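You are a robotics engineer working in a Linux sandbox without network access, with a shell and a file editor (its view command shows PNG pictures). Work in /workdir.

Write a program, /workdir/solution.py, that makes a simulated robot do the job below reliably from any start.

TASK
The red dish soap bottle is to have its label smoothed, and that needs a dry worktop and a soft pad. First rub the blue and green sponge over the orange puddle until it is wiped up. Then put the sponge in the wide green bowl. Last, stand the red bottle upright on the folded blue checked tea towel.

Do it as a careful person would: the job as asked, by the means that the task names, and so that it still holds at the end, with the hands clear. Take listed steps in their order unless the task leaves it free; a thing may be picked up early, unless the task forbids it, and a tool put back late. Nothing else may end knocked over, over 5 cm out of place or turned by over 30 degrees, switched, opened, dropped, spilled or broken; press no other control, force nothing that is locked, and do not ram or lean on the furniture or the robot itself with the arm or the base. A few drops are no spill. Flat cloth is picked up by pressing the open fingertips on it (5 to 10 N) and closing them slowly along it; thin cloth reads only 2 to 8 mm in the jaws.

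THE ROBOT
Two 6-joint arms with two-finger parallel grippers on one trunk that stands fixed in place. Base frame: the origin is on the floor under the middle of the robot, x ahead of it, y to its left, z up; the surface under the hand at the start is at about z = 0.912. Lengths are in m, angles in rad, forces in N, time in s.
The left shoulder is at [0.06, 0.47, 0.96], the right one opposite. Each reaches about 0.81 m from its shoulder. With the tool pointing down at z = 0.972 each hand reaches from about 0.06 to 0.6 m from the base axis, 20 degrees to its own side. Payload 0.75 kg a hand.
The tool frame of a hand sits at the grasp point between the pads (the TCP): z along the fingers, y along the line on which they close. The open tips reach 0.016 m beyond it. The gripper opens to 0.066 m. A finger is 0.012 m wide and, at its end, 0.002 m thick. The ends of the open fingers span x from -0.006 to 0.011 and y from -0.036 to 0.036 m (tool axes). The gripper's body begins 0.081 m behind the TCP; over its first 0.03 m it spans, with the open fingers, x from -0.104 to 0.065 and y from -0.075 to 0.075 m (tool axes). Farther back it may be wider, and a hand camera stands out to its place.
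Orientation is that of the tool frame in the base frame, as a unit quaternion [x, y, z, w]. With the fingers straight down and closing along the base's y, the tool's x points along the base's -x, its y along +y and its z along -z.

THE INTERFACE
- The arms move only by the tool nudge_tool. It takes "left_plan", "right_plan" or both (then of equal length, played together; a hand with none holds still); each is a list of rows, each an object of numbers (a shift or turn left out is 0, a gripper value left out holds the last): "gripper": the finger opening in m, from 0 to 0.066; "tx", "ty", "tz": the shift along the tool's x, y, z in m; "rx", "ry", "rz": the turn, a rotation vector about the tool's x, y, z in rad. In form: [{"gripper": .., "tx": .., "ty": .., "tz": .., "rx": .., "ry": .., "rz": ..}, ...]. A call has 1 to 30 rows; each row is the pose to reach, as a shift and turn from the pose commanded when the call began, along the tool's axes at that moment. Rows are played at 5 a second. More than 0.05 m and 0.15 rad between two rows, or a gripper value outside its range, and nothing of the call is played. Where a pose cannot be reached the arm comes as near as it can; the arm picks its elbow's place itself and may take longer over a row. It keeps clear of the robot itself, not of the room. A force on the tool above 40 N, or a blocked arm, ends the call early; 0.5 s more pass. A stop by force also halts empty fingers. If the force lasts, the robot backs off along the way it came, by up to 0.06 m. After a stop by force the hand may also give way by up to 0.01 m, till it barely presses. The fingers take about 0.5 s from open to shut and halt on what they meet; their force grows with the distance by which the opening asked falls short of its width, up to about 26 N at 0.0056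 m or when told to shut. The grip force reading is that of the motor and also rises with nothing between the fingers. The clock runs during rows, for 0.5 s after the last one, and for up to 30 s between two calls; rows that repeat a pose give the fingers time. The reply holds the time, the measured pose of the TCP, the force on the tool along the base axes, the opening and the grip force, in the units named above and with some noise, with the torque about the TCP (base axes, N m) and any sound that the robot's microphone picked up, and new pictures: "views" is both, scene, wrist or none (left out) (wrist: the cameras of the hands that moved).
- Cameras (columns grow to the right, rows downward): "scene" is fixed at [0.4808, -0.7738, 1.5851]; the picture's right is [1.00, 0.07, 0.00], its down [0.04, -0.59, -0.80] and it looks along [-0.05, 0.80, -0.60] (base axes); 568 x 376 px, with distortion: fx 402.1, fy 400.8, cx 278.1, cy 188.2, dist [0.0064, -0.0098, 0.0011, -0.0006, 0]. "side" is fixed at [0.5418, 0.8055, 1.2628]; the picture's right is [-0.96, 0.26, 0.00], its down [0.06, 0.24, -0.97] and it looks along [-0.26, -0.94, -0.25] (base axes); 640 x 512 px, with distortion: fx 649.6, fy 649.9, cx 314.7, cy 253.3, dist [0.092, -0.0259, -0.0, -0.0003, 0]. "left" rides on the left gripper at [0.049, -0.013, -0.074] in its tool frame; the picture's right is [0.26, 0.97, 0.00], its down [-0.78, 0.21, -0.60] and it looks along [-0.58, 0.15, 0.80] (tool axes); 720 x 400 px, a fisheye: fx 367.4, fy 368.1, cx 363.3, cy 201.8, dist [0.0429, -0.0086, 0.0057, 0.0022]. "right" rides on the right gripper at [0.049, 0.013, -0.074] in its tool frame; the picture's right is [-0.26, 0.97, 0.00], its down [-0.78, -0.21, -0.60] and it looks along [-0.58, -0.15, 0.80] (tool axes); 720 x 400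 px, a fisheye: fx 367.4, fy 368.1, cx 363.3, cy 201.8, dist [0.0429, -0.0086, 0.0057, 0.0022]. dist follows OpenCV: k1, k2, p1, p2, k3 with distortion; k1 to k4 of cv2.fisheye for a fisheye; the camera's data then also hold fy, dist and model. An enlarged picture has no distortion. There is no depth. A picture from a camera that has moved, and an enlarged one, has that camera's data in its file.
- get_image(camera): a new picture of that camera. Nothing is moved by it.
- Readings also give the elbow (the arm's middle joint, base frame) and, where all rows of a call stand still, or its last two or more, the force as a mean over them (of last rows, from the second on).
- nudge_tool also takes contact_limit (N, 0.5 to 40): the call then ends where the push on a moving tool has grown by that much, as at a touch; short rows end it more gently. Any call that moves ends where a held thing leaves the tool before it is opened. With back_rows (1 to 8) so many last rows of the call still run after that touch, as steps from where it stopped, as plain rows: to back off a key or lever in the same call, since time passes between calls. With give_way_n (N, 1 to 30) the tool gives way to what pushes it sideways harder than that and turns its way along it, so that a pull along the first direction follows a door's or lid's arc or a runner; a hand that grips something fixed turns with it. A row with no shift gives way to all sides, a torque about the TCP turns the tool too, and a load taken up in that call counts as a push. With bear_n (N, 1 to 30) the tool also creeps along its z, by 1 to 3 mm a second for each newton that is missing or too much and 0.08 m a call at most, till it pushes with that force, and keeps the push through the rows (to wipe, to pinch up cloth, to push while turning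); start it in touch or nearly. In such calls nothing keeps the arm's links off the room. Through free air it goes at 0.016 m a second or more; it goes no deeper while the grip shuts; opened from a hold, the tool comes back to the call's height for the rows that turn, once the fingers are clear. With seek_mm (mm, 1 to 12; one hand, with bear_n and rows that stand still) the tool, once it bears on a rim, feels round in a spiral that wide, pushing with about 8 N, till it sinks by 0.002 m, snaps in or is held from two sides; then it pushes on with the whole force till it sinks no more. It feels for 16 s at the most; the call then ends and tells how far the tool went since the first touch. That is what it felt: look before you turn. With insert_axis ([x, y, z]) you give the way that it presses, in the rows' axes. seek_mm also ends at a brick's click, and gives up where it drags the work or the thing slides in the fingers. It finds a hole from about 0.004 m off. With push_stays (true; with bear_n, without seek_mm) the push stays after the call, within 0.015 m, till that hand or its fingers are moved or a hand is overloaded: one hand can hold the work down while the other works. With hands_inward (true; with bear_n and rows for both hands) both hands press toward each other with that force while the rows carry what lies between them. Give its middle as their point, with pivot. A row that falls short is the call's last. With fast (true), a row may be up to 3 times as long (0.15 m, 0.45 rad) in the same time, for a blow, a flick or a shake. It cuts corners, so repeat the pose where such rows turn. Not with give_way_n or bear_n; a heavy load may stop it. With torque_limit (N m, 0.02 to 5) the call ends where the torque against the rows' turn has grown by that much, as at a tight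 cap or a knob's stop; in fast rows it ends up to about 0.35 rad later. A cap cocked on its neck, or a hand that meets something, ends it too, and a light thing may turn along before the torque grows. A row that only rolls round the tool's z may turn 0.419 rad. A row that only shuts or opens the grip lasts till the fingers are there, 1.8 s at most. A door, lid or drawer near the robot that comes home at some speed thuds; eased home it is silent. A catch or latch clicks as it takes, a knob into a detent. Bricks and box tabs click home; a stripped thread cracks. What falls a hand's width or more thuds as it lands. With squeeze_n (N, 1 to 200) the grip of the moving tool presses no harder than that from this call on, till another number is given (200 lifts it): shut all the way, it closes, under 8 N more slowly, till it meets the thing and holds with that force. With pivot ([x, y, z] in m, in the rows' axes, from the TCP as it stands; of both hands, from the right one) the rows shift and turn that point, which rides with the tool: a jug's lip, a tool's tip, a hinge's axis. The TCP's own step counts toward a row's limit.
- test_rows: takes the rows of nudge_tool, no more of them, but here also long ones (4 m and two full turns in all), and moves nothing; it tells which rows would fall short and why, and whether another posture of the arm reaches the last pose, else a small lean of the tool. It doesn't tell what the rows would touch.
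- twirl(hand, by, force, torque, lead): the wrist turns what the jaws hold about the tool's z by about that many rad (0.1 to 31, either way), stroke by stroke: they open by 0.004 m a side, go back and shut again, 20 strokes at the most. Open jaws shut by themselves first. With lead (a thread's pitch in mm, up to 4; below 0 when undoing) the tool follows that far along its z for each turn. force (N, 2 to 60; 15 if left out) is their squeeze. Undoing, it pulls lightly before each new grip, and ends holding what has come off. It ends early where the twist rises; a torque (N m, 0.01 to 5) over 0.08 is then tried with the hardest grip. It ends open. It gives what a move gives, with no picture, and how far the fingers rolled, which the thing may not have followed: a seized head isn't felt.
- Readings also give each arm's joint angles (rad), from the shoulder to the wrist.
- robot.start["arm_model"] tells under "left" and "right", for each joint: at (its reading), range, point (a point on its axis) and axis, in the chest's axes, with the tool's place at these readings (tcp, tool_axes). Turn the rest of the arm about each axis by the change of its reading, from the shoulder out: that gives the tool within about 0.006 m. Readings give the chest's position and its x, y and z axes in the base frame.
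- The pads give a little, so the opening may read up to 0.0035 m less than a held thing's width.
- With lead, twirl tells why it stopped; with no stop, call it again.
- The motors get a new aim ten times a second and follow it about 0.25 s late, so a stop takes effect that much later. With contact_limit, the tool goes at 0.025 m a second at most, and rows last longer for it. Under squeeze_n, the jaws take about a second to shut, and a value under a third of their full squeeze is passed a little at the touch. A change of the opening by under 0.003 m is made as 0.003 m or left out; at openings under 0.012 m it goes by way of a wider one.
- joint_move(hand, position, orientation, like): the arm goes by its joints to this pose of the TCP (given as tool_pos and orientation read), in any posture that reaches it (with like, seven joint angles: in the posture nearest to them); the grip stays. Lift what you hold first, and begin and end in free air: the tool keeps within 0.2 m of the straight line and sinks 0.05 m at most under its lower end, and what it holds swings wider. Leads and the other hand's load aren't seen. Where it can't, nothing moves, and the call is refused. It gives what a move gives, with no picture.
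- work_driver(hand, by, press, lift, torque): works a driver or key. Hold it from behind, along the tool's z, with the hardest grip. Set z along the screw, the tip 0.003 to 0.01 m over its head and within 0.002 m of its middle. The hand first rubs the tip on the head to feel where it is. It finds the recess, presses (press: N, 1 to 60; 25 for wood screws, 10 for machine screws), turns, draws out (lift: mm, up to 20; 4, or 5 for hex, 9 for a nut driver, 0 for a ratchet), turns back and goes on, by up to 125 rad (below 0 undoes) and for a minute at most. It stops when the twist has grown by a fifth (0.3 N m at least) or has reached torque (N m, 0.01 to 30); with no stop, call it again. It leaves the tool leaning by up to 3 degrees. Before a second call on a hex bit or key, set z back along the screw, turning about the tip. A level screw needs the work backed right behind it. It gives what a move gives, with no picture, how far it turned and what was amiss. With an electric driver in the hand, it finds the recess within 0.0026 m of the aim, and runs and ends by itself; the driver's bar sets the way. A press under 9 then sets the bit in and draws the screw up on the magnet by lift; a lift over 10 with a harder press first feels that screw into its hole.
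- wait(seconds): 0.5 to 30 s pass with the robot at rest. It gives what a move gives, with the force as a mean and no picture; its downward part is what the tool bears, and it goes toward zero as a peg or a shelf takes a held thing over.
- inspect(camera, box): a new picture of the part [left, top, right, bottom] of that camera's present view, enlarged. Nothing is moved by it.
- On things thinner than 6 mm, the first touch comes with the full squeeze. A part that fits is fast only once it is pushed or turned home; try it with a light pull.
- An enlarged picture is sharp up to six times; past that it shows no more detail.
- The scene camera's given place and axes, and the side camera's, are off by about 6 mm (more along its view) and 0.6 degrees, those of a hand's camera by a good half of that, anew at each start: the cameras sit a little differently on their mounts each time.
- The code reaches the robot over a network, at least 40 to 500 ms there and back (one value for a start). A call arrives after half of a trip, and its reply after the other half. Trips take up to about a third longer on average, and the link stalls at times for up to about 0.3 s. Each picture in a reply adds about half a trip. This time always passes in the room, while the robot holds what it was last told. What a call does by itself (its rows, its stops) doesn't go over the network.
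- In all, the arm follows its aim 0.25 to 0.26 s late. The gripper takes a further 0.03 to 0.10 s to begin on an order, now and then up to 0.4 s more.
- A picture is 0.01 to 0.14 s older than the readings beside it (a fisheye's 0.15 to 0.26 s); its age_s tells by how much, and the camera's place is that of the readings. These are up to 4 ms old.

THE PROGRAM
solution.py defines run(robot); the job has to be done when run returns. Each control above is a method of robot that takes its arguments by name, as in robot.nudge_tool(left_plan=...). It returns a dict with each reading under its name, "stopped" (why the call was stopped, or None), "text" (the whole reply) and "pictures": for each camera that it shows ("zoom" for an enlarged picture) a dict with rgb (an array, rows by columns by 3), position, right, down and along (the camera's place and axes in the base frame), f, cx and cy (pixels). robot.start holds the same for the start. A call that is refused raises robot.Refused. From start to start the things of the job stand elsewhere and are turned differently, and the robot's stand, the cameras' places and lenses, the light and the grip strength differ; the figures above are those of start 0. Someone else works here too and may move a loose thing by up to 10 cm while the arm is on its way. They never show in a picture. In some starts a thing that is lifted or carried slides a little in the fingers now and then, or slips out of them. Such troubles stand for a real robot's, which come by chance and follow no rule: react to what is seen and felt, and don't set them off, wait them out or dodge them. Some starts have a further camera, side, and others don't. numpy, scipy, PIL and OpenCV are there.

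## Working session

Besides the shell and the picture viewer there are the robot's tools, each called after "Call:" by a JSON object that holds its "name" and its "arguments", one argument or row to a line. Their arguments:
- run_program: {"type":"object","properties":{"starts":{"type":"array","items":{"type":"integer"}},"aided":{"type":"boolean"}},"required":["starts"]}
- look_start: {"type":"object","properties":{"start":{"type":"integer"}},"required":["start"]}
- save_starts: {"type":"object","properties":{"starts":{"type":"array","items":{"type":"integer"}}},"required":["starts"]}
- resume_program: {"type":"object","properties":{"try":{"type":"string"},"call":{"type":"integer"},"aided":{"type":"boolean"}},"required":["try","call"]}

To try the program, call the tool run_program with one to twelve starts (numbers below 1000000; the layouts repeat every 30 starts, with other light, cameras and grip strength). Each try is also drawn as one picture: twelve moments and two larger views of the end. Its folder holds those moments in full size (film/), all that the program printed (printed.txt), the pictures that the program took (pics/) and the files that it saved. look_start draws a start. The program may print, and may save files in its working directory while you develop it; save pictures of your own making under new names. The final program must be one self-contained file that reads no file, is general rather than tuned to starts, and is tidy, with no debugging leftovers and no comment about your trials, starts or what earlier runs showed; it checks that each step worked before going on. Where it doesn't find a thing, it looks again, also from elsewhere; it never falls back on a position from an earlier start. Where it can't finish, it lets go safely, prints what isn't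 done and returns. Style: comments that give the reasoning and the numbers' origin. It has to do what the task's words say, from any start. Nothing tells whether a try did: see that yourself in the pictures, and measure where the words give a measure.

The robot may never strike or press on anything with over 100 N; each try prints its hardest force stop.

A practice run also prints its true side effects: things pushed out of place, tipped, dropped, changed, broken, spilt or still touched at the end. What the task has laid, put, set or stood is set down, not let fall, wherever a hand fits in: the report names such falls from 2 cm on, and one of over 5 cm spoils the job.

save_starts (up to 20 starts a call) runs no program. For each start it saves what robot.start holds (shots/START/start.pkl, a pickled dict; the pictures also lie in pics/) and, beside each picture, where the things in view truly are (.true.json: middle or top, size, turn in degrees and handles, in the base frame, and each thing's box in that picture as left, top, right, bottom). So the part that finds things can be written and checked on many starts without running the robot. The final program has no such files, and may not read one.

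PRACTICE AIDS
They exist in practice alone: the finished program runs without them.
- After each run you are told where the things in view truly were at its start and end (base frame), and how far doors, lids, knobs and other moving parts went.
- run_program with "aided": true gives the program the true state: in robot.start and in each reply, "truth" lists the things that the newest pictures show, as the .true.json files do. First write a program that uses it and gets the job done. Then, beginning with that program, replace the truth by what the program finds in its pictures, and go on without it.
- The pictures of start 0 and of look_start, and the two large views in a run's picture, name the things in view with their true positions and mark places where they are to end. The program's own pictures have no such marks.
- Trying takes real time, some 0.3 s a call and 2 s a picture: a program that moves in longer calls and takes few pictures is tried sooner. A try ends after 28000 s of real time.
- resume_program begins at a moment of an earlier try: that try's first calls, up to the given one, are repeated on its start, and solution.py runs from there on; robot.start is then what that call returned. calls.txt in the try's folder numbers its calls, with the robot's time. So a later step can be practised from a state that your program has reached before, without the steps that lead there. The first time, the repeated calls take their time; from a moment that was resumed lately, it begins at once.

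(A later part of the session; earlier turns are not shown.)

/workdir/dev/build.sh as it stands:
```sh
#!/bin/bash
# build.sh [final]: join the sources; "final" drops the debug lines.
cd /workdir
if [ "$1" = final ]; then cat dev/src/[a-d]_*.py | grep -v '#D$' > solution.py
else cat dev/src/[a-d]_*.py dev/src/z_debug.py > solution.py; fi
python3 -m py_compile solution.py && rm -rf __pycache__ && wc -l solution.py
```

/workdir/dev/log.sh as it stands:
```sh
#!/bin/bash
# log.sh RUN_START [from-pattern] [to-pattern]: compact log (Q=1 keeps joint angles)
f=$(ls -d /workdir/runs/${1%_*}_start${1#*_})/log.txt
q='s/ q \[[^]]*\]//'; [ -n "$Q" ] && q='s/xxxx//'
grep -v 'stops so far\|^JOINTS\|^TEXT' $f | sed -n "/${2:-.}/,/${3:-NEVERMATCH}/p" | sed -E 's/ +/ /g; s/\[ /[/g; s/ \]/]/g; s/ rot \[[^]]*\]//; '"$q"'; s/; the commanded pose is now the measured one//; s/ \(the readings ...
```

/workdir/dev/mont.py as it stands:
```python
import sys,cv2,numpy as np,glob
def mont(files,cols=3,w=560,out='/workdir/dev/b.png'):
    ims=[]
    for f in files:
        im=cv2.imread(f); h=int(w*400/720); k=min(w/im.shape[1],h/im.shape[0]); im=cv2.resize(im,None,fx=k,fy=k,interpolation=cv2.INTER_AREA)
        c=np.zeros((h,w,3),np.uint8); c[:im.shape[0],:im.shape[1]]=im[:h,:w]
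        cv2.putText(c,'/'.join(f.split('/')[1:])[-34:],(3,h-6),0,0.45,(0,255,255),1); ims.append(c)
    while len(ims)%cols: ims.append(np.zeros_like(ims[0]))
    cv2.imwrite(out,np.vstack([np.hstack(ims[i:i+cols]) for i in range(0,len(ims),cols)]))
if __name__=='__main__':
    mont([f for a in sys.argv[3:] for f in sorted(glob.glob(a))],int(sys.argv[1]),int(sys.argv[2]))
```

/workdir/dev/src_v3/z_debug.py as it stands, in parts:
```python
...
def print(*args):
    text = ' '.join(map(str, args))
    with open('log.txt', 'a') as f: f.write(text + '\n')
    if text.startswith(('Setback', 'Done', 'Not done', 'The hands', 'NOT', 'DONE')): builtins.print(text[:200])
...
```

```bash
cd /workdir && P=runs/053_start193038/pics; python3 dev/mont.py 4 480 $P/054_scene.png $P/058_scene.png $P/059_side.png $P/060_left.png $P/061_scene.png $P/062_side.png $P/063_left.png $P/065_scene.png $P/067_scene.png $P/068_side.png $P/069_left.png $P/070_scene.png; cat dev/src/z_debug.py | head -80
```

```text
VERBOSE = False
np.set_printoptions(precision=4, suppress=True, linewidth=220)
def trace(arm, reply, goal, options):
    e = arm.position - goal[0]
    print(f"  [{reply['time']:.1f} {arm.side[0]}] p {arm.position} err {(e*1000).round(1)} rot {np.degrees(to_vector(arm.axes @ goal[1].T)).round(1)} F {reply[arm.side+'_wrist_force']} w {arm.opening} g {reply[arm.side+'_grasp_force']} q {np.round(reply[arm.side+'_joint angles'],2)[[0,1,3,4,5,6]]} {reply['stopped'] or ''} { {k: v for k, v in options.items() if k != 'insert_axis'} or ''}")
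    extra = [l for l in reply['text'].split('\n') if not l.startswith(('left', 'right', 'time', 'chest', 'stopped', 'stops so'))]
    if np.linalg.norm(e) > 0.03: print('TEXT', reply['text'].replace('\n', ' | '))
    if extra: print('     ', ' | '.join(extra)[:300])
def show(name, view, bodies):
    im = view.rgb[:, :, ::-1].copy()
    for b in bodies:
        h = hull_of(view.flat(b)); h2 = np.roll(h, -1, 0)
        uv = view.pixels((h[:, None] + (h2 - h)[:, None] * np.linspace(0, 1, 8)[:, None]).reshape(-1, 2))
        cv2.polylines(im, [np.clip(uv * 16, -3e4, 3e4).astype(np.int32)], True, (0, 255, 255), 1, cv2.LINE_AA, 4)
    show.n = getattr(show, 'n', 0) + 1
    cv2.imwrite(f'dbg_{show.n:02d}_{name}.jpg', im, [1, 92])
def tell(name, t):
    print(name, None if t is None else f'{t.place} yaw {np.degrees(t.yaw):.1f} lean {np.degrees(t.lean).round(1)} fit {t.fit:.2f}')
import builtins
def print(*args):
    text = ' '.join(map(str, args))
    with open('log.txt', 'a') as f: f.write(text + '\n')
    if text.startswith(('Setback', 'Done', 'Not done', 'The hands', 'NOT', 'DONE')): builtins.print(text[:200])
def truth(job, arm, name):
    r = job.robot.get_image(camera=job.fixed[0])
    for t in r.get('truth', []):
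        if 'bottle' in t['name']:
            if name == 'gripped': truth.base = arm.position[2] - t['centre'][2]; truth.hold = job.hold
            clear = round(job.clearance(arm) * 1000) if name != 'gripped' else 0
            print('TRUTH', name, t['centre'], 'rel', round((t.get('yaw') - np.degrees(arm.heading_to(arm.position)) + 90) % 180 - 90), 'tilt', t.get('tilt'), 'foot', round((t['foot_top_z'][0] - TABLE) * 1000), 'clear', clear, 'true', round((arm.position[2] - t['centre'][2] - truth.base) * 1000), 'slid', round((job.hold - truth.hold) * 1000), 'w', round(arm.opening * 1000, 1), 'g', arm.squeeze, 'hold', round(job.hold * 1000, 1))
```

View /workdir/dev/b.png

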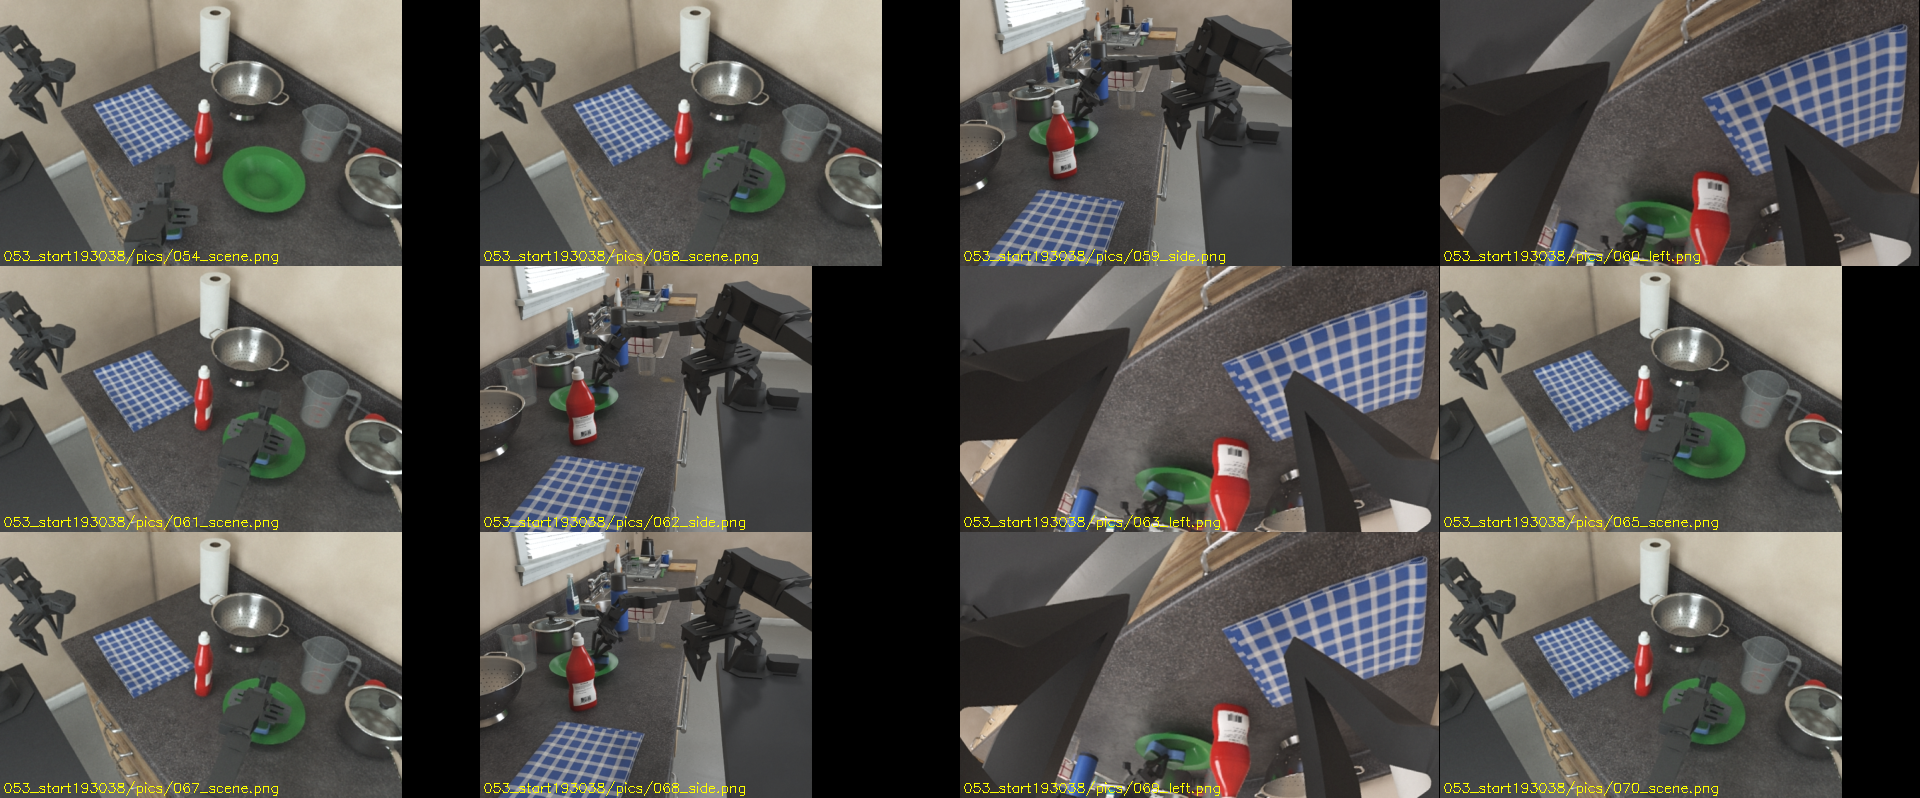

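```bash
cd /workdir && sed -n 250,319p solution.py; grep -n '#D$' dev/src/d_task.py | cut -c1-200; dev/build.sh
```

```text
class Part(NamedTuple):
    """A convex body whose outline shows in a picture, except where it runs within `covers`."""
    body: np.ndarray
    # A map that drops by at least `contrast` at the outline, or a colour picture that changes so.
    feature: np.ndarray
    contrast: float
    covers: list = []


def edge_points(view, part, reach, count=64):
    """Search across a part's expected outline, `reach` pixels either way, for its edge.

    Returns the edge points in the image plane, and how many places were open to view.
    """
    body, feature, contrast, covers = part
    outline = hull_of(view.flat(body))
    sides = np.roll(outline, -1, axis=0) - outline
    ends = np.cumsum(np.linalg.norm(sides, axis=1))
    along = (np.arange(count) + 0.5) * ends[-1] / count
    side = np.searchsorted(ends, along)
    tangent = unit(sides[side])
    xy = outline[side] + sides[side] - tangent * (ends[side] - along)[:, None]
    # A pixel of a fisheye covers more of the image plane the farther out it lies.
    normal = np.c_[tangent[:, 1], -tangent[:, 0]]
    pixel = 1e-4 / np.linalg.norm(view.pixels(xy + 1e-4 * normal) - view.pixels(xy), axis=1)[:, None]
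    steps = np.arange(-reach - 2, reach + 2.1, 0.5)
    lines = xy[:, None] + steps[:, None] * (normal * pixel)[:, None]
    profile = sum(view.read(feature, view.pixels(lines + k * (tangent * pixel)[:, None])) for k in (-1, 0, 1)) / 3
    drop = profile[:, :-8] + profile[:, 2:-6] - profile[:, 6:-2] - profile[:, 8:]
    if feature.ndim == 3:
        drop = np.linalg.norm(drop, axis=2)
    at = (drop * (1 - 0.4 * (steps[4:-4] / reach) ** 2)).argmax(axis=1)
    rows = np.arange(count)
    found = lines[rows, at + 4]
    distance, margin = np.linalg.norm(body.mean(axis=0) - view.position), 4 / view.focal[0]
    is_open = view.open_at(xy, distance, margin)
    for other in covers:
        is_open &= beyond_hull(hull_of(view.flat(other)), xy) > 0
    good = is_open & view.open_at(found, distance, margin) & (drop[rows, at] / 2 > contrast)
    return found[good], int(is_open.sum())


def fit_outline(view, parts, guess, spread, reaches):
    """Fit a model's outlines to the picture's edges.

    parts(x) lists the model's parts for the parameters x, and `spread` is how far each parameter
    may be from `guess`. Returns x and the share of the open outline that lies on an edge.
    """
    guess, spread = np.asarray(guess, float), np.asarray(spread, float)
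    x, share = guess, 0.0
    for reach in reaches:
        edges = [edge_points(view, part, reach) for part in parts(x)]
        if sum(len(found) for found, _ in edges) < 10:
            return x, 0.0

        def misses(scaled):
            return view.focal[0] * np.concatenate([beyond_hull(hull_of(view.flat(part.body)), found)
                                                   for part, (found, _) in zip(parts(guess + scaled * spread), edges)])

        def residuals(scaled):
            # A logarithmic loss, so that edges of other things hardly count.
            soft = max(1.0, reach / 5)
            miss = misses(scaled) / soft
            return np.r_[np.sign(miss) * np.sqrt(np.log1p(miss ** 2)) * 0.7, scaled]

        scaled = least_squares(residuals, (x - guess) / spread, method="lm", max_nfev=120, xtol=1e-3, ftol=1e-3).x
        x = guess + scaled * spread
        share = float((abs(misses(scaled)) < 2.5).sum() / max(20, sum(n for _, n in edges)))
    return x, share

134:                tell(f'{name} by {camera}', thing)  #D
212:        print(f'  travel {arm.side} route {len(route)} gap {most:.3f} wanted {wanted:.3f}') if most < 0.03 or len(route) > 1 else 0  #D
296:            tell('puddle close', close); show('puddle', view, [close.points] if close else [])  #D
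347:        print('grasp', best, least)  #D
362:            tell('sponge first', sponge); show('sponge', view, [sponge.put(PAD_BODY), sponge.put(SPONGE_BODY)])  #D
374:            tell(f'sponge {stage[1]} miss {(miss * 1000).round(1)}', sponge); show('sponge', view, [sponge.put(PAD_BODY), sponge.put(SPONGE_BODY)])  #D
384:        tell(f'sponge in {(inside.put(0.027 * UP) - arm.position) @ arm.axes}', inside); show('sponge', view, [inside.put(PAD_BODY), inside.put(SPONGE_BODY)])  #D
453:        print('lanes', np.degrees(bearing(frame[:, 0])), best[0], len(path), distances.min(axis=1).max())  #D
466:        self.view('left'); self.view('right')  #D
497:                print('dirt', camera, clear[beyond < 0].mean(), warm[beyond < 0.02].max()); show('dirt', view, [self.puddle.points])  #D
525:            print('blue in bowl', camera, blue.sum() * 0.002 ** 2); show('inbowl', view, [points])  #D
561:        self.view('right')  #D
563:        self.view('right')  #D
609:        print('plan', arms[which].side, start[:2], '->', places[place][:2], f'{totals.min():.2f} r {apart(start, arms[which].shoulder):.3f} -> {apart(places[place], arms[which].shoulder):.3f}')  #
634:        tell('cap', best); show('bottle', view, [best.put(p) for p in BOTTLE_PIECES])  #D
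661:            print(f'   back {back} miss {(miss @ axes * 1000).round(1)}')  #D
668:        print('gripped', self.hold); truth(self, arm, 'gripped')  #D
673:        print('cap error', self.hand_error)  #D
726:                truth(self, arm, 'haul')  #D
744:        print('leave edge', distances[nearest], places[nearest])  #D
757:        truth(self, arm, 'down')  #D
792:        print('=====', name)  #D
1594 solution.py
```

Call:
{"name": "run_program", "arguments": {
  "starts": [193038,294021]
}}

```text
start 193038: the program ran to its end; ended at 276 s after 249 calls; force stops 0; side effects: none; picture: runs/054_start193038/film.png
truly, at the start (base frame, m): block sponge middle [0.423, -0.119, 0.928]; pasta bowl middle [0.65, -0.15, 0.934], turned -90.0 degrees; dish soap squeeze bottle middle [0.589, 0.045, 1.024], turned 41.0 degrees; tea towel middle [0.518, 0.3, 0.915], its own corners [[0.393, 0.142, 0.913], [0.398, 0.143, 0.915], [0.397, 0.15, 0.916], [0.397, 0.155, 0.918]], 26% lying open; dishwasher program dial middle [0.335, -0.345, 0.795], turned to 0.0 degrees (shut 0.0, open 240.0)
truly, at the end (base frame, m): block sponge middle [0.638, -0.113, 0.947]; pasta bowl middle [0.645, -0.141, 0.934], turned -91.0 degrees; dish soap squeeze bottle middle [0.529, 0.322, 1.028], turned 62.0 degrees; tea towel middle [0.518, 0.3, 0.915], its own corners [[0.393, 0.142, 0.913], [0.398, 0.143, 0.915], [0.397, 0.15, 0.916], [0.398, 0.155, 0.918]], 26% lying open; dishwasher program dial middle [0.335, -0.345, 0.795], turned to 0.0 degrees (shut 0.0, open 240.0); tumbler middle [0.49, -0.49, 0.958], turned -90.0 degrees
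truly, parts that move: dishwasher program dial turns from 0 (shut) to 240 (open) degrees: 0 at the start, 0 to 0 on the way, 0 at the end; top left unit drawer slides from 0 (shut) to 600 (open) mm: 0 at the start, 0 to 0 on the way, 0 at the end; second left unit drawer slides from 0 (shut) to 600 (open) mm: 0 at the start, 0 to 0 on the way, 0 at the end; dial turns from 0 (shut) to 355 (open) degrees: 0 at the start, 0 to 0 on the way, 0 at the end
Setback: the bottle has slid in the fingers.
Done: the puddle is wiped up, the sponge is in the bowl, and the bottle stands on the towel.

start 294021: the program ran to its end; ended at 226 s after 209 calls; force stops 0; side effects: none; picture: runs/054_start294021/film.png
truly, at the start (base frame, m): block sponge middle [0.433, -0.231, 0.928]; pasta bowl middle [0.65, -0.15, 0.934], turned -90.0 degrees; dish soap squeeze bottle middle [0.629, 0.053, 1.024], turned -40.0 degrees; tea towel middle [0.518, 0.3, 0.915], its own corners [[0.393, 0.142, 0.913], [0.398, 0.143, 0.915], [0.397, 0.15, 0.916], [0.397, 0.155, 0.918]], 26% lying open; dishwasher program dial middle [0.335, -0.345, 0.795], turned to 0.0 degrees (shut 0.0, open 240.0)
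truly, at the end (base frame, m): block sponge middle [0.653, -0.158, 0.938]; pasta bowl middle [0.65, -0.15, 0.934], turned -90.0 degrees; dish soap squeeze bottle middle [0.526, 0.295, 1.027], turned -20.0 degrees; tea towel middle [0.518, 0.3, 0.915], its own corners [[0.393, 0.142, 0.913], [0.398, 0.143, 0.915], [0.397, 0.15, 0.916], [0.397, 0.155, 0.918]], 26% lying open; dishwasher program dial middle [0.335, -0.345, 0.795], turned to 0.0 degrees (shut 0.0, open 240.0); tumbler middle [0.49, -0.49, 0.958], turned -90.0 degrees
truly, parts that move: dishwasher program dial turns from 0 (shut) to 240 (open) degrees: 0 at the start, 0 to 0 on the way, 0 at the end; top left unit drawer slides from 0 (shut) to 600 (open) mm: 0 at the start, 0 to 0 on the way, 0 at the end; second left unit drawer slides from 0 (shut) to 600 (open) mm: 0 at the start, 0 to 0 on the way, 0 at the end; dial turns from 0 (shut) to 355 (open) degrees: 0 at the start, 0 to 0 on the way, 0 at the end
Done: the puddle is wiped up, the sponge is in the bowl, and the bottle stands on the towel.
```

```bash
cd /workdir && dev/log.sh 054_193038 '===== .*bowl' '===== .*towel' | head -70; echo; grep -h '=====' runs/054_start193038/log.txt; echo; python3 - <<'E'
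import re
for l in open('runs/054_start294021/log.txt'):
    m=re.search(r'F \[([^\]]*)\]',l)
    if m:
        f=[float(x) for x in m.group(1).replace(',',' ').split()]
        n=sum(x*x for x in f)**.5
        if n>24: print(round(n), l[:170].rstrip())
E
```

```text
===== putting the sponge in the bowl
bowl by scene [0.6524 -0.1514 0.912] fit 1.00
bottle by scene [0.5926 0.0474 0.912] yaw 43.4 fit 0.84
 [73.7 r] p [0.3681 -0.1 1.0041] err [-0.6 0.1 0.4] F [1.1, -0.6, -9.0] w 0.0367 g 6.1 
 travel right route 1 gap 0.013 wanted 0.010
 [78.3 r] p [0.6153 -0.1677 1.0089] err [-1.9 2.7 5.2] F [-24.5, -12.5, -7.3] w 0.0367 g 6.2 
bowl by scene None
bowl by side None
bowl by left [0.6295 -0.1052 0.912] fit 0.70
bowl by scene None
bowl by side None
bowl by left [0.6295 -0.1063 0.912] fit 0.63
 travel right route 1 gap 0.011 wanted 0.008
 [81.2 r] p [0.5963 -0.1289 1.0014] err [0.5 -2.1 -2.3] F [13.9, 9.4, 4.0] w 0.0367 g 5.6 
bowl by scene [0.6555 -0.1529 0.912] fit 1.00
 travel right route 1 gap 0.010 wanted 0.006
 [83.2 r] p [0.6214 -0.1717 1.0049] err [1.2 -0. 1.2] F [-23.9, -12.1, -7.4] w 0.0367 g 6.2 
bowl by scene None
bowl by side None
bowl by left [0.6287 -0.1058 0.912] fit 0.71
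bowl by scene None
bowl by side None
bowl by left [0.6282 -0.1039 0.912] fit 0.70
 [86.8 r] p [0.6323 -0.1111 0.9754] err [3.6 -5.3 3.7] F [-28.1, -19.4, -6.1] w 0.0367 g 6.3 
 [88.6 r] p [0.6333 -0.1116 0.9595] err [1. -0.5 0.8] F [26.5, 12.9, 9.6] w 0.0367 g 6.0 
 [91.4 r] p [0.6373 -0.1173 0.9603] err [4. -5.7 0.8] F [23.0, 12.2, 8.2] w 0.0655 g 0.1 
 [93.2 r] p [0.6249 -0.0989 0.9858] err [-7.4 12.2 -4.9] F [-28.0, -19.0, -7.8] w 0.0659 g 0.8 
 [94.6 r] p [0.6308 -0.1105 0.9879] err [-1.5 0.6 -2.8] F [9.1, 6.0, 2.0] w 0.0659 g 0.6 
 [96.6 r] p [0.6313 -0.1111 0.9847] err [0.5 -0.6 -3.2] F [-25.2, -15.2, -7.8] w 0.0363 g 7.8 stopped in row 1: the held thing left the tool 
 [98.2 r] p [0.6323 -0.1116 0.9553] err [0. -0.5 -12.4] F [31.2, 20.8, 4.9] w 0.0363 g 7.6 
 [99.6 r] p [0.6338 -0.1101 0.9724] err [1.5 1. 4.7] F [-4.9, -3.5, -6.3] w 0.0363 g 8.2 
 [100.8 r] p [0.6314 -0.1111 0.9608] err [-0.9 0. -6.9] F [32.3, 19.2, 5.1] w 0.0361 g 7.9 
 [102.6 r] p [0.6315 -0.1122 0.961] err [0.1 -1.1 0.2] F [30.1, 19.2, 4.1] w 0.0659 g 0.2 
 [104.4 r] p [0.6316 -0.1114 1.0046] err [-0.7 -0.3 13.9] F [-28.8, -17.8, -9.5] w 0.0659 g 0.0 
 [105.8 r] p [0.6329 -0.1108 0.9907] err [0.6 0.3 0.] F [-29.3, -18.0, -8.5] w 0.0659 g 0.0 
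 [107.5 r] p [0.6324 -0.1112 0.9901] err [-0.5 -0.4 -0.6] F [-15.6, -9.2, -0.6] w 0.0409 g 4.4 stopped in row 2: the held thing left the tool 
 [108.4 r] p [0.6319 -0.1118 0.9891] err [-0.4 -0.7 14.4] F [-22.4, -13.3, -9.0] w 0.0376 g 5.5 stopped in row 1: the held thing left the tool 
 [109.8 r] p [0.6321 -0.1112 0.9637] err [-0.2 -0.1 -11.] F [33.4, 20.2, 4.9] w 0.0376 g 5.2 
 [111.2 r] p [0.6341 -0.1101 0.9748] err [1.8 1. 0.1] F [10.2, 5.6, -4.6] w 0.0376 g 5.1 
 [113.0 r] p [0.634 -0.11 0.9766] err [-0.1 0.1 1.8] F [-0.8, -0.7, -8.1] w 0.0655 g 0.1 
 [114.4 r] p [0.6318 -0.111 0.9855] err [-0.5 0.1 -5.2] F [-12.7, -9.3, -8.4] w 0.0655 g 0.0 
 [116.2 r] p [0.6319 -0.1109 0.9891] err [0.1 0.1 3.6] F [-13.0, -9.4, -6.8] w 0.0376 g 0.1 
 [118.1 r] p [0.6317 -0.1103 0.9899] err [-0.2 0.6 0.8] F [-6.4, -3.4, -4.6] w 0.0655 g 0.0 
 [120.3 r] p [0.6028 -0.1287 1.0487] err [-0.4 -0.5 -2.6] F [15.4, 9.9, 0.0] w 0.0655 g 0.1 
 [123.9 r] p [0.2492 -0.2418 1.1679] err [-3. -2.1 5.9] F [8.0, 9.7, 9.7] w 0.0655 g 0.0 
bowl by scene [0.6468 -0.1428 0.912] fit 1.00
blue in bowl scene 0.0014611289
===== standing the bottle on the towel

===== finding the puddle
===== wiping up the puddle
===== putting the sponge in the bowl
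===== standing the bottle on the towel

27   [41.0 r] p [0.4438 0.0108 0.9416] err [ 1.2  1.1 -4. ] rot [-0.3  0.   0.3] F [16.3, 20.4, 5.5] w 0.0398 g 5.5 q [ 0.9   0.62  1.12 -0.03  0.9   0.04]
30   [54.1 r] p [ 0.5141 -0.0171  0.9465] err [-1.6  1.9  0.9] rot [ 0.   0.1 -0.1] F [-21.6, -19.9, -3.6] w 0.0395 g 4.4 q [ 0.77  0.74  0.9   0.05  1.   -0.11]
26   [56.9 r] p [ 0.5176 -0.0201  0.961 ] err [ 2.6 -1.5 -5.6] rot [-0.3  0.  -0. ] F [18.5, 18.0, 4.3] w 0.0395 g 4.3 q [ 0.76  0.74  0.84  0.05  1.06 -0.12]
28   [69.1 r] p [ 0.6148 -0.1821  1.0141] err [ 0.  -2.3  5.5] rot [ 0.9 -0.2  0.1] F [-24.3, -11.9, -8.7] w 0.0395 g 4.4 q [ 0.48  0.58  0.98  0.02  1.   -0.01]
37   [71.4 r] p [ 0.6512 -0.1598  0.9764] err [ 0.7  1.3 -0.2] rot [-0.1  0.1 -0. ] F [-31.2, -17.2, -8.6] w 0.0395 g 4.3 q [0.48 0.82 0.67 0.   1.08 0.  ]
32   [76.4 r] p [ 0.6517 -0.1592  0.9876] err [ 0.5  0.6 -8. ] rot [ 0. -0.  0.] F [-27.6, -14.2, -8.7] w 0.066 g 0.1 q [ 0.48  0.84  0.6  -0.    1.13  0.  ]
32   [77.8 r] p [ 0.6516 -0.159   0.9978] err [0.4 0.8 2.2] rot [ 0.2 -0.2  0. ] F [-26.8, -14.9, -8.9] w 0.066 g 0.1 q [ 0.48  0.84  0.56 -0.    1.16  0.  ]
34   [79.5 r] p [ 0.6513 -0.1596  1.0007] err [-0.3 -0.6  2.9] rot [-0.2 -0.1 -0.1] F [-28.6, -16.0, -7.8] w 0.038 g 0.1 q [ 0.48  0.85  0.54 -0.    1.18  0.  ]
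24   [83.5 r] p [ 0.6238 -0.1723  1.0465] err [  0.8   2.  -16.2] rot [-0.8  1.7 -0. ] F [21.1, 11.3, 2.8] w 0.066 g 0.1 q [ 0.49  0.71  0.63 -0.01  1.25  0.  ]
29   [137.9 r] p [0.6019 0.0315 1.1061] err [ 0.2  0.4 -0.5] rot [-0.1  0.1 -0.1] F [-22.3, -18.1, -3.7] w 0.066 g 0.1 q [ 0.75  0.72  1.01 -0.01 -0.18 -0.04]
26   [145.8 r] p [0.6029 0.0295 1.0841] err [ 0.  -0.1 -0.1] rot [ 0.1  0.  -0.1] F [18.8, 18.2, -0.7] w 0.0398 g 22.8 q [ 0.74  0.74  1.06 -0.01 -0.28 -0.04]
28   [168.2 r] p [0.4793 0.0107 1.1444] err [  0.    0.5 -10.4] rot [-0.8  0.5  0.1] F [-16.6, -19.5, -11.9] w 0.0658 g 0.1 q [ 0.85  0.44  0.94 -0.    0.82 -0.  ]  {'swing'
24   [195.5 l] p [0.5493 0.0924 1.113 ] err [-0.2  0.2 -1.9] rot [-0.3  0.3  0.1] F [17.5, -14.3, -8.4] w 0.0307 g 22.8 q [ 0.66  0.31  1.7   0.01 -0.51  0.03]
```

```bash
cd /workdir && sed -n 613,760p dev/final_v3.py; sed -n 1310,1535p dev/final_v3.py
```

```text
class Arm:
    """One arm: its readings, its geometry, and moves that allow for its joints' friction."""

    # By how much the command leads the waist, the shoulder and the elbow (rad): as they turn
    # back or up, as they turn on or down, and at the most while they rest. Taken a little short
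    # of what was measured, so that corrections don't overshoot.
    FREE = np.array([[-0.002, -0.011, -0.0085], [0.002, 0.011, 0.0085], [0.002, 0.011, 0.0085]])
    # The bottle's weight shifts and widens these dead bands.
    LADEN = np.array([[-0.002, -0.042, -0.014], [0.002, -0.003, 0.004], [0.002, -0.024, 0.0]])
    # The wrist stays 1 cm short of the stretched arm, and away from the waist's axis.
    FAR, NEAR = UPPER_ARM + FOREARM - 0.010, 0.10

    def __init__(self, robot, side):
        self.robot, self.side, self.shoulder = robot, side, SHOULDER[side]
        self.lag, self.band = np.zeros(3), self.FREE
        self.update(robot.start)
        picture = robot.start["pictures"][side]
        position, axes = View.given_pose(picture)
        position, self.camera_axes = (position - self.position) @ self.axes, self.axes.T @ axes
        self.camera_position = position + camera_offset(View(picture, (position, self.camera_axes)))

    def update(self, reply):
        self.position = np.array(reply[self.side + "_tool_pos"], float)
        self.axes = Rotation.from_quat(reply[self.side + "_orientation"]).as_matrix()
        self.opening = reply[self.side + "_gripper_width"]
        self.squeeze = reply[self.side + "_grasp_force"]
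        self.elbow = np.array(reply[self.side + "_elbow"], float)
        self.angles = [float(angle) for angle in reply[self.side + "_joint angles"]]

    def put(self, points):
        return self.position + points @ self.axes.T

    def camera_pose(self):
        return self.put(self.camera_position), self.axes @ self.camera_axes

    def bodies(self):
        """The arm as convex bodies in the base frame."""
        wrist = self.position - HAND * self.axes[:, 2]
        return ([self.put(part) for part in fingers(self.opening) + HAND_PARTS]
                + [beam(self.shoulder, self.elbow, 0.045), beam(self.elbow, wrist, 0.035)])

    def joints(self, position, axes):
        """Waist, shoulder and elbow angles for a tool pose, with the elbow up."""
        w = position - HAND * axes[:, 2] - self.shoulder
        bend = np.arccos(np.clip((w @ w - UPPER_ARM ** 2 - FOREARM ** 2) / (2 * UPPER_ARM * FOREARM), -1, 1))
        rise = np.arctan2(w[2], np.hypot(w[0], w[1]))
        rise += np.arctan2(FOREARM * np.sin(bend), UPPER_ARM + FOREARM * np.cos(bend))
        return np.array([bearing(w), -rise, bend])

    def shifted(self, position, axes, change):
        """Where a tool pose goes if waist, shoulder and elbow turn by `change`."""
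        def links(q):
            upper, fore = turn("z", q[0]) @ turn("y", q[1]), turn("z", q[0]) @ turn("y", q[1] + q[2])
            return UPPER_ARM * upper[:, 0] + FOREARM * fore[:, 0], fore

        q = self.joints(position, axes)
        (wrist, fore), (new_wrist, new_fore) = links(q), links(q + change)
        new_axes = new_fore @ fore.T @ axes
        return position + new_wrist - wrist + HAND * (new_axes - axes)[:, 2], new_axes

    def by_elbow(self, position, axes):
        """The position of that height and heading which is reached without raising the shoulder."""
        waist, dip, _ = self.joints(position, axes)
        dip = max(dip, self.joints(self.position, self.axes)[1])
        rise = position[2] - HAND * axes[2, 2] - self.shoulder[2]
        reach = UPPER_ARM * np.cos(dip) + np.sqrt(max(0.0, FOREARM ** 2 - (rise + UPPER_ARM * np.sin(dip)) ** 2))
        return self.shoulder + reach * level(waist) + rise * UP + HAND * axes[:, 2]

    def reaches(self, position, axes, spare=0.0):
        w = position - HAND * axes[:, 2] - self.shoulder
        return np.linalg.norm(w) < self.FAR - spare and np.hypot(w[0], w[1]) > self.NEAR

    def is_level(self):
        return self.axes[2, 2] > -0.3

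    def heading_to(self, point):
        return bearing(point - self.shoulder)

    def polar(self, point):
        """A point's distance and heading from the shoulder."""
        return np.array([apart(self.shoulder, point), self.heading_to(point)])

    def through(self, stops, step, spin=0.11):
        """Poses along straight ways from here through the stops, `step` m and `spin` rad apart at most."""
        poses = []
        for (p0, a0), (p1, a1) in zip([(self.position, self.axes)] + stops, stops):
            way = to_vector(a0.T @ a1)
            count = int(max(1, np.ceil(np.linalg.norm(p1 - p0) / step), np.ceil(np.linalg.norm(way) / spin)))
            poses += [(p0 + (p1 - p0) * k / count, a0 @ from_vector(way * k / count)) for k in range(1, count + 1)]
        return poses

    def follow(self, poses, grip=None, hold=0, **options):
        """Run through tool poses, as they are to be read.

        Returns why it stopped early, or None, and the poses that are left then.
        Rows count from the commanded pose, which leads the reading by the joints' lag. Each row
        leads by the lag that the joints will have on their way to it.
        """
        poses = list(poses) + [poses[-1]] * hold
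        low, high, resting = self.band
        for first in range(0, len(poses), 30):
            start_q = self.joints(self.position, self.axes)
            origin, origin_axes = self.shifted(self.position, self.axes, self.lag)
            rows, q, lag, needed = [], start_q, self.lag, np.minimum(self.lag, resting)
            for position, axes in poses[first:first + 30]:
                change = self.joints(position, axes) - q
                # A joint that is to turn by less than one count of its encoder is left alone.
                moves = abs(change) > 0.0015
                needed, q = np.where(moves, np.where(change < 0, low, high), needed), q + change * moves
                # The wide laden band is crossed in two rows, which keeps each within its limit.
                lag = lag + np.clip(needed - lag, -np.ptp(self.FREE), np.ptp(self.FREE))
                aim, aim_axes = self.shifted(position, axes, lag)
                values = [*(aim - origin) @ origin_axes, *to_vector(origin_axes.T @ aim_axes)]
                rows.append(dict(zip(("tx", "ty", "tz", "rx", "ry", "rz"), map(float, values))))
            if grip is not None:
                rows[0]["gripper"] = grip
            reply = self.robot.nudge_tool(**{self.side + "_plan": rows}, **options)
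            self.update(reply)
            # A joint that didn't budge has used up less of its dead band than was meant.
            turned = self.joints(self.position, self.axes) - start_q
            stuck = abs(turned) < 0.002
            self.lag = np.where(stuck, np.clip(lag + q - start_q - turned, low, high), lag)
            if reply["stopped"]:
                # A stop makes the measured pose the commanded one.
                self.lag = np.zeros(3)
                row = re.search(r"row (\d+)", reply["stopped"])
                return reply["stopped"], poses[first + (int(row[1]) - 1 if row else 0):]
            # Friction and load account for 2 cm at most.
            if np.linalg.norm(self.position - position) > 0.035:
                return "it fell short", poses[first:]
        return None, []

    def swing(self, position, axes):
        """Go to a pose by the joints. Along a line, the arm stalls where its wrist is straight."""
        reply = self.robot.joint_move(hand=self.side, position=position.tolist(), like=self.angles,
                                      orientation=Rotation.from_matrix(axes).as_quat().tolist())
        self.update(reply)
        self.lag = np.clip(self.joints(position, axes) - self.joints(self.position, self.axes), *self.band[:2])

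    def grip(self, opening, **options):
        """Set the fingers, and give them time to get there."""
        self.follow([(self.position, self.axes)], grip=opening, hold=4, **options)


# ---------------------------------------------------------------------------------------------
# Room to move
# ---------------------------------------------------------------------------------------------
OPEN_HAND = hand_points(OPEN)

    # ----- The bottle --------------------------------------------------------------------------
    def carry_costs(self, arm, starts, goals):
        """For each start and goal, what it costs the arm to carry the bottle so: 1, and the risks."""
        ends = starts[:, None] - arm.shoulder, goals[None] - arm.shoulder
        r0, r1 = (np.hypot(end[..., 0], end[..., 1]) for end in ends)
        a0, a1 = (np.arctan2(end[..., 1], end[..., 0]) for end in ends)
        inward = r1 < r0 - Plan.CELL
        bowl = self.bowl.place - arm.shoulder
        arc = [(r0 + share * (r1 - r0), a0 + share * (a1 - a0)) for share in np.linspace(0, 1, 7)]
        gaps = np.array([np.hypot(r * np.cos(a) - bowl[0], r * np.sin(a) - bowl[1]) for r, a in arc])
        gaps -= BOWL_R + BOTTLE[0, 1]
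        # What is to spare of the reach, of the shoulder's strength, and of the room beside the
        # bowl (1 cm, unless it stood nearer). The last 3.5 cm of each cost up to half a carry more.
        spare = np.array([self.CAP_REACH - np.maximum(r0, r1), np.where(inward, self.strong - r0, 1.0),
                          gaps.min(axis=0) - np.minimum(0.01, gaps[0] - 0.002)])
        cost = 1 + np.linalg.norm(ends[1] - ends[0], axis=2) + 0.5 * np.maximum(1 - spare / 0.035, 0).sum(axis=0)
        return np.where((spare.min(axis=0) < 0) | (r1 < self.CAP_NEAREST), np.inf, cost)

    def plan_carry(self, arms, start):
        """Which of the arms takes the bottle, and whither: to the towel's middle, or on its way.

        Far out, an arm can swing the bottle round and push it farther, but not draw it in. The
        shoulders are so far apart that one arm's swing brings it nearer to the other's.
        """
        # Between bottle, towel, puddle and bowl there is worktop, and nothing else on it. The
        # foot has to stand wholly on the towel or wholly beside it, with 2.5 cm for errors.
        corners = np.array([thing.place[:2] for thing in (self.bottle, self.towel, self.puddle, self.bowl)])
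        grid = box(Plan.X[::2], Plan.Y[::2], [TABLE])
        depth = towel_depth(self.towel, grid) / (BOTTLE[0, 1] + 0.025)
        between = beyond_hull(hull_of(corners), grid[:, :2]) < 0.015
        places = np.vstack([self.towel.place, grid[(depth > 1) | (between & (depth < -1))]])
        onward = np.minimum(*(self.carry_costs(arm, places, places) for arm in self.arms.values()))
        remaining = np.r_[0.0, np.full(len(places) - 1, np.inf)]
        for _ in range(3):
            remaining = np.minimum(remaining, (onward + remaining).min(axis=1))
        totals = np.vstack([self.carry_costs(arm, at_height(start, 0)[None], places) + remaining for arm in arms])
        if not np.isfinite(totals.min()):
            raise Setback("the bottle can't be brought to the towel")
        which, place = np.unravel_index(totals.argmin(), totals.shape)
        return arms[which], places[place]

    def cap_pose(self, arm, bottle, back):
        """The hand's pose `back` m short of the cap, square to the bottle."""
        cap = bottle.put(self.CAP_AIM * UP)
        radius, heading = arm.polar(cap)
        back = min(back, radius - self.LEVEL_NEAREST)
        axes = from_vector([*bottle.lean, 0.0]) @ tool_axes(heading, self.CAP_TILT)
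        # The bottle's axis comes 3 mm deeper than the TCP, well clear of the fingers' ends.
        return cap + (0.003 - back) * level(heading), axes

    def sight_cap(self, arm, bottle, search=False):
        """The bottle by the hand's camera, starting from where it is thought to be."""
        view = self.view(arm.side, past_bottle=False)
        guesses = [bottle, find_bottle(view, np.linspace(-0.02, 0.02, 5)) if search else None]
        # With its posture, the hand's error changes by up to 6 degrees: 2 cm at the cap.
        shifts = sorted(box([-0.012, 0, 0.012], np.linspace(-0.024, 0.024, 5), [0]), key=np.linalg.norm)[1:]
        guesses += [Thing(bottle.place + arm.axes @ shift, bottle.yaw, lean=bottle.lean) for shift in shifts]
        best = None
        for guess in filter(None, guesses):
            found = refine_bottle(view, guess)
            best = found if best is None or found.fit > best.fit else best
            if best.fit > 0.65:
                break
        # Against a bright wall the white cap has no edge, which halves the fit.
        if best.fit < 0.4 or apart(best.put(CAP_LOW * UP), self.bottle.place) > 0.06:
            raise Setback("the bottle isn't where it was")
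        return best

    def face_bottle(self, arm):
        """Bring the hand before the bottle, far enough off to search for it."""
        position, _ = self.cap_pose(arm, self.bottle, 0.15)
        self.travel(arm, position, tool_axes(arm.heading_to(position), self.STEEP))
        return self.sight_cap(arm, self.bottle, search=True)

    def pick_bottle(self, arm):
        """Aim at the cap, and take the bottle below it: there it fits the jaws however it is turned."""
        bottle = self.face_bottle(arm)
        # Hand and fixed camera mostly agree within 2 cm. If not, the bottle may have been moved,
        # and the fixed camera needs the arm out of its way to tell.
        if apart(bottle.put(CAP_LOW * UP), self.bottle.place) > 0.022:
            self.stand_back(arm)
            self.locate_bottle()
            bottle = self.face_bottle(arm)
        arm.swing(*self.cap_pose(arm, bottle, 0.13))
        for back in (0.09, 0.04, 0.0, 0.0, 0.0, 0.0, 0.0):
            self.move(arm, *self.cap_pose(arm, bottle, back), step=0.015)
            bottle = self.sight_cap(arm, bottle)
            position, axes = self.cap_pose(arm, bottle, back)
            miss = position - arm.position
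            if back == 0 and max(abs(miss @ axes[:, :2])) < 0.002 and np.linalg.norm(miss) < 0.005:
                break
        shoulder = position - (self.CAP_AIM - self.BOTTLE_HOLD) * bottle.axes[:, 2]
        self.move(arm, shoulder, axes, step=0.008, within=0.0045)
        arm.grip(0.0)
        self.hold = self.sight_hold(arm)
        if arm.opening < 1.5 * CAP_R or abs(self.hold - self.BOTTLE_HOLD) > 0.015:
            raise Setback("the fingers missed the bottle's shoulder")
        # A level hand's reading is up to 3 cm off, and the way is planned in the cameras' terms.
        self.hand_error = arm.polar(arm.position) - arm.polar(self.bottle.place)
        self.holder, self.held, self.way = arm, "bottle", [self.bottle.place] * 2
        self.load = (bottle.put(BOTTLE_BODY) - arm.position) @ arm.axes
        self.ground = arm.position[2] - self.hold
        self.bottle_axes = turn("z", -arm.heading_to(arm.position)) @ arm.axes

    def sight_hold(self, arm):
        """How far above its foot the bottle is held, from where its red ends at the cap's near rim."""
        view = self.view(arm.side, past_bottle=False)
        heights = np.arange(-0.035, 0.04, 0.0005)
        points = arm.put(box(-heights, np.linspace(-0.006, 0.006, 7), [-CAP_R - 0.003]))
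        red = view.read(view.red, view.project(points).reshape(len(heights), -1, 2)).mean(axis=1) > 0.4
        return CAP_LOW - heights[red].max(initial=heights[0])

    def held_at(self, arm):
        """The held bottle's distance and heading from the shoulder, as the fixed cameras would see it."""
        return arm.polar(arm.position) - self.hand_error

    def clearance(self, arm):
        """How high the held bottle's foot is over the ground that it was taken from."""
        return arm.position[2] - self.hold - self.ground

    def haul(self, arm, radius, heading, lift):
        """Take the bottle along an arc round the shoulder, on which no joint has to turn back."""
        start, end = np.r_[self.held_at(arm), self.clearance(arm)], np.array([radius, heading, lift])
        # Rows of 14 mm along the worktop, or 7 mm up or down.
        count = 1 + int(np.linalg.norm((end - start) * [1, radius, 2]) / 0.014)
        poses = []
        for radius, heading, lift in np.linspace(start, end, count + 1)[1:] + np.r_[self.hand_error, 0.0]:
            position = at_height(arm.shoulder + radius * level(heading), self.ground - TABLE + self.hold + lift)
            axes = turn("z", heading) @ self.bottle_axes
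            poses.append((arm.by_elbow(position, axes) if start[0] > self.strong else position, axes))
        self.drive(arm, poses, hold=2)

    def carry_bottle(self, arm, goal, by_any_hold=False):
        """Lift the bottle and carry it in short legs, and see after each how it sits in the fingers.

        If it slips, it lands with its top still between the fingers, and no call stops for that.
        Dragged on like this, it topples after 4 cm (10 degrees), so a leg is 2.5 cm at most.
        """
        start, end = self.held_at(arm), arm.polar(goal)
        self.way = [at_height(arm.shoulder + start[0] * level(start[1]), 0), goal]
        arm.band = arm.LADEN
        self.drive(arm, [(arm.position, arm.axes)], hold=1)
        if end[0] < start[0] - 0.01 and self.clearance(arm) < 0.01:
            # Rising at this slant is the shoulder's work alone, and so shows whether it is up to it.
            start[0] -= 0.35 * self.BOTTLE_LIFT
        length = np.linalg.norm((end - start) * [1, max(start[0], end[0])])
        for point in np.linspace(start, end, 2 + int(length / 0.025)):
            for _ in range(3):
                self.haul(arm, *point, self.BOTTLE_LIFT)
                sag = self.BOTTLE_LIFT - self.clearance(arm)
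                self.hold = self.sight_hold(arm)
                if self.hold > self.highest_hold[arm.side] and not by_any_hold:
                    self.highest_hold[arm.side] = min(self.highest_hold[arm.side] + self.HOLD_STEP, CAP_HIGH)
                    raise Setback("the bottle has slid in the fingers")
                if abs(self.BOTTLE_LIFT - self.clearance(arm)) < 0.005:
                    break
            if sag > 0.01:
                self.strong = min(self.strong, self.held_at(arm)[0] - 0.015)
                raise Setback("the arm can't bear the bottle so far out")

    def leave_edge(self, arm):
        """On the towel's edge the bottle would topple: go on or back till its foot is 2 cm clear."""
        way = np.linspace(*map(arm.polar, self.way), 60)
        places = np.array([at_height(arm.shoulder + radius * level(heading), 0) for radius, heading in way])
        clear = abs(towel_depth(self.towel, places)) > BOTTLE[0, 1] + 0.02
        clear[[0, -1]] = True
        distances = np.linalg.norm((way - self.held_at(arm)) * [1, way[0, 0]], axis=1)
        nearest = np.where(clear, distances, np.inf).argmin()
        if distances[nearest] > 0.015:
            self.carry_bottle(arm, places[nearest], by_any_hold=True)

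    def put_down_bottle(self, arm):
        """Lower the bottle till the hand bears on it with 5 N, and let go."""
        if self.clearance(arm) > 0.016:
            self.haul(arm, *self.held_at(arm), 0.011)
        # The joints' friction may pass for the ground at first, and the clearance is good to 5 mm.
        for unsure in (0.001, 0.003, 0.005):
            self.drive(arm, [(arm.position, arm.axes)], hold=9, bear_n=5, insert_axis=(-UP @ arm.axes).tolist())
            if self.clearance(arm) < TOWEL_H + unsure:
                break
        # After pressing down, the command leads shoulder and elbow that way.
        arm.lag = arm.FREE[1] * [0, 1, 1]
        self.bottle = Thing(at_height(arm.position, 0))
        self.release(arm)

    def stand_bottle(self):
        for _ in range(6):
            self.locate_bottle()
            self.locate_towel()
            # So near the middle, the foot is 2.5 cm or more from any edge.
            if apart(self.bottle.place, self.towel.place) < TOWEL_W / 2 - BOTTLE[0, 1] - 0.025:
                return
            self.locate_bowl()
            arm, _ = self.plan_carry([self.left, self.right], self.bottle.place)
            self.pick_bottle(arm)
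            place = self.bottle.place
            for _ in range(3):
                _, place = self.plan_carry([arm], place)
                self.carry_bottle(arm, place)
                # The towel may have been moved meanwhile.
                aimed = self.towel
                self.locate_towel()
                if apart(aimed.place, self.towel.place) < max(aimed.error, self.towel.error):
                    break
            self.put_down_bottle(arm)
            self.stand_back(arm)
        raise Setback("the bottle doesn't stand on the towel")


def run(robot):
    job = Job(robot)
    steps = {"finding the puddle": job.survey, "wiping up the puddle": job.wipe,
             "putting the sponge in the bowl": job.stow_sponge, "standing the bottle on the towel": job.stand_bottle}
    for name in list(steps):
        try:
            job.attempt(steps[name])
            del steps[name]
        except Setback as error:
            try:
                job.recover()
            except (Setback, robot.Refused) as further:
                print(f"The hands couldn't be cleared: {further}.")
            print(f"Not done ({error}): {'; '.join(steps)}.")
            return
    print("Done: the puddle is wiped up, the sponge is in the bowl, and the bottle stands on the towel.")
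```

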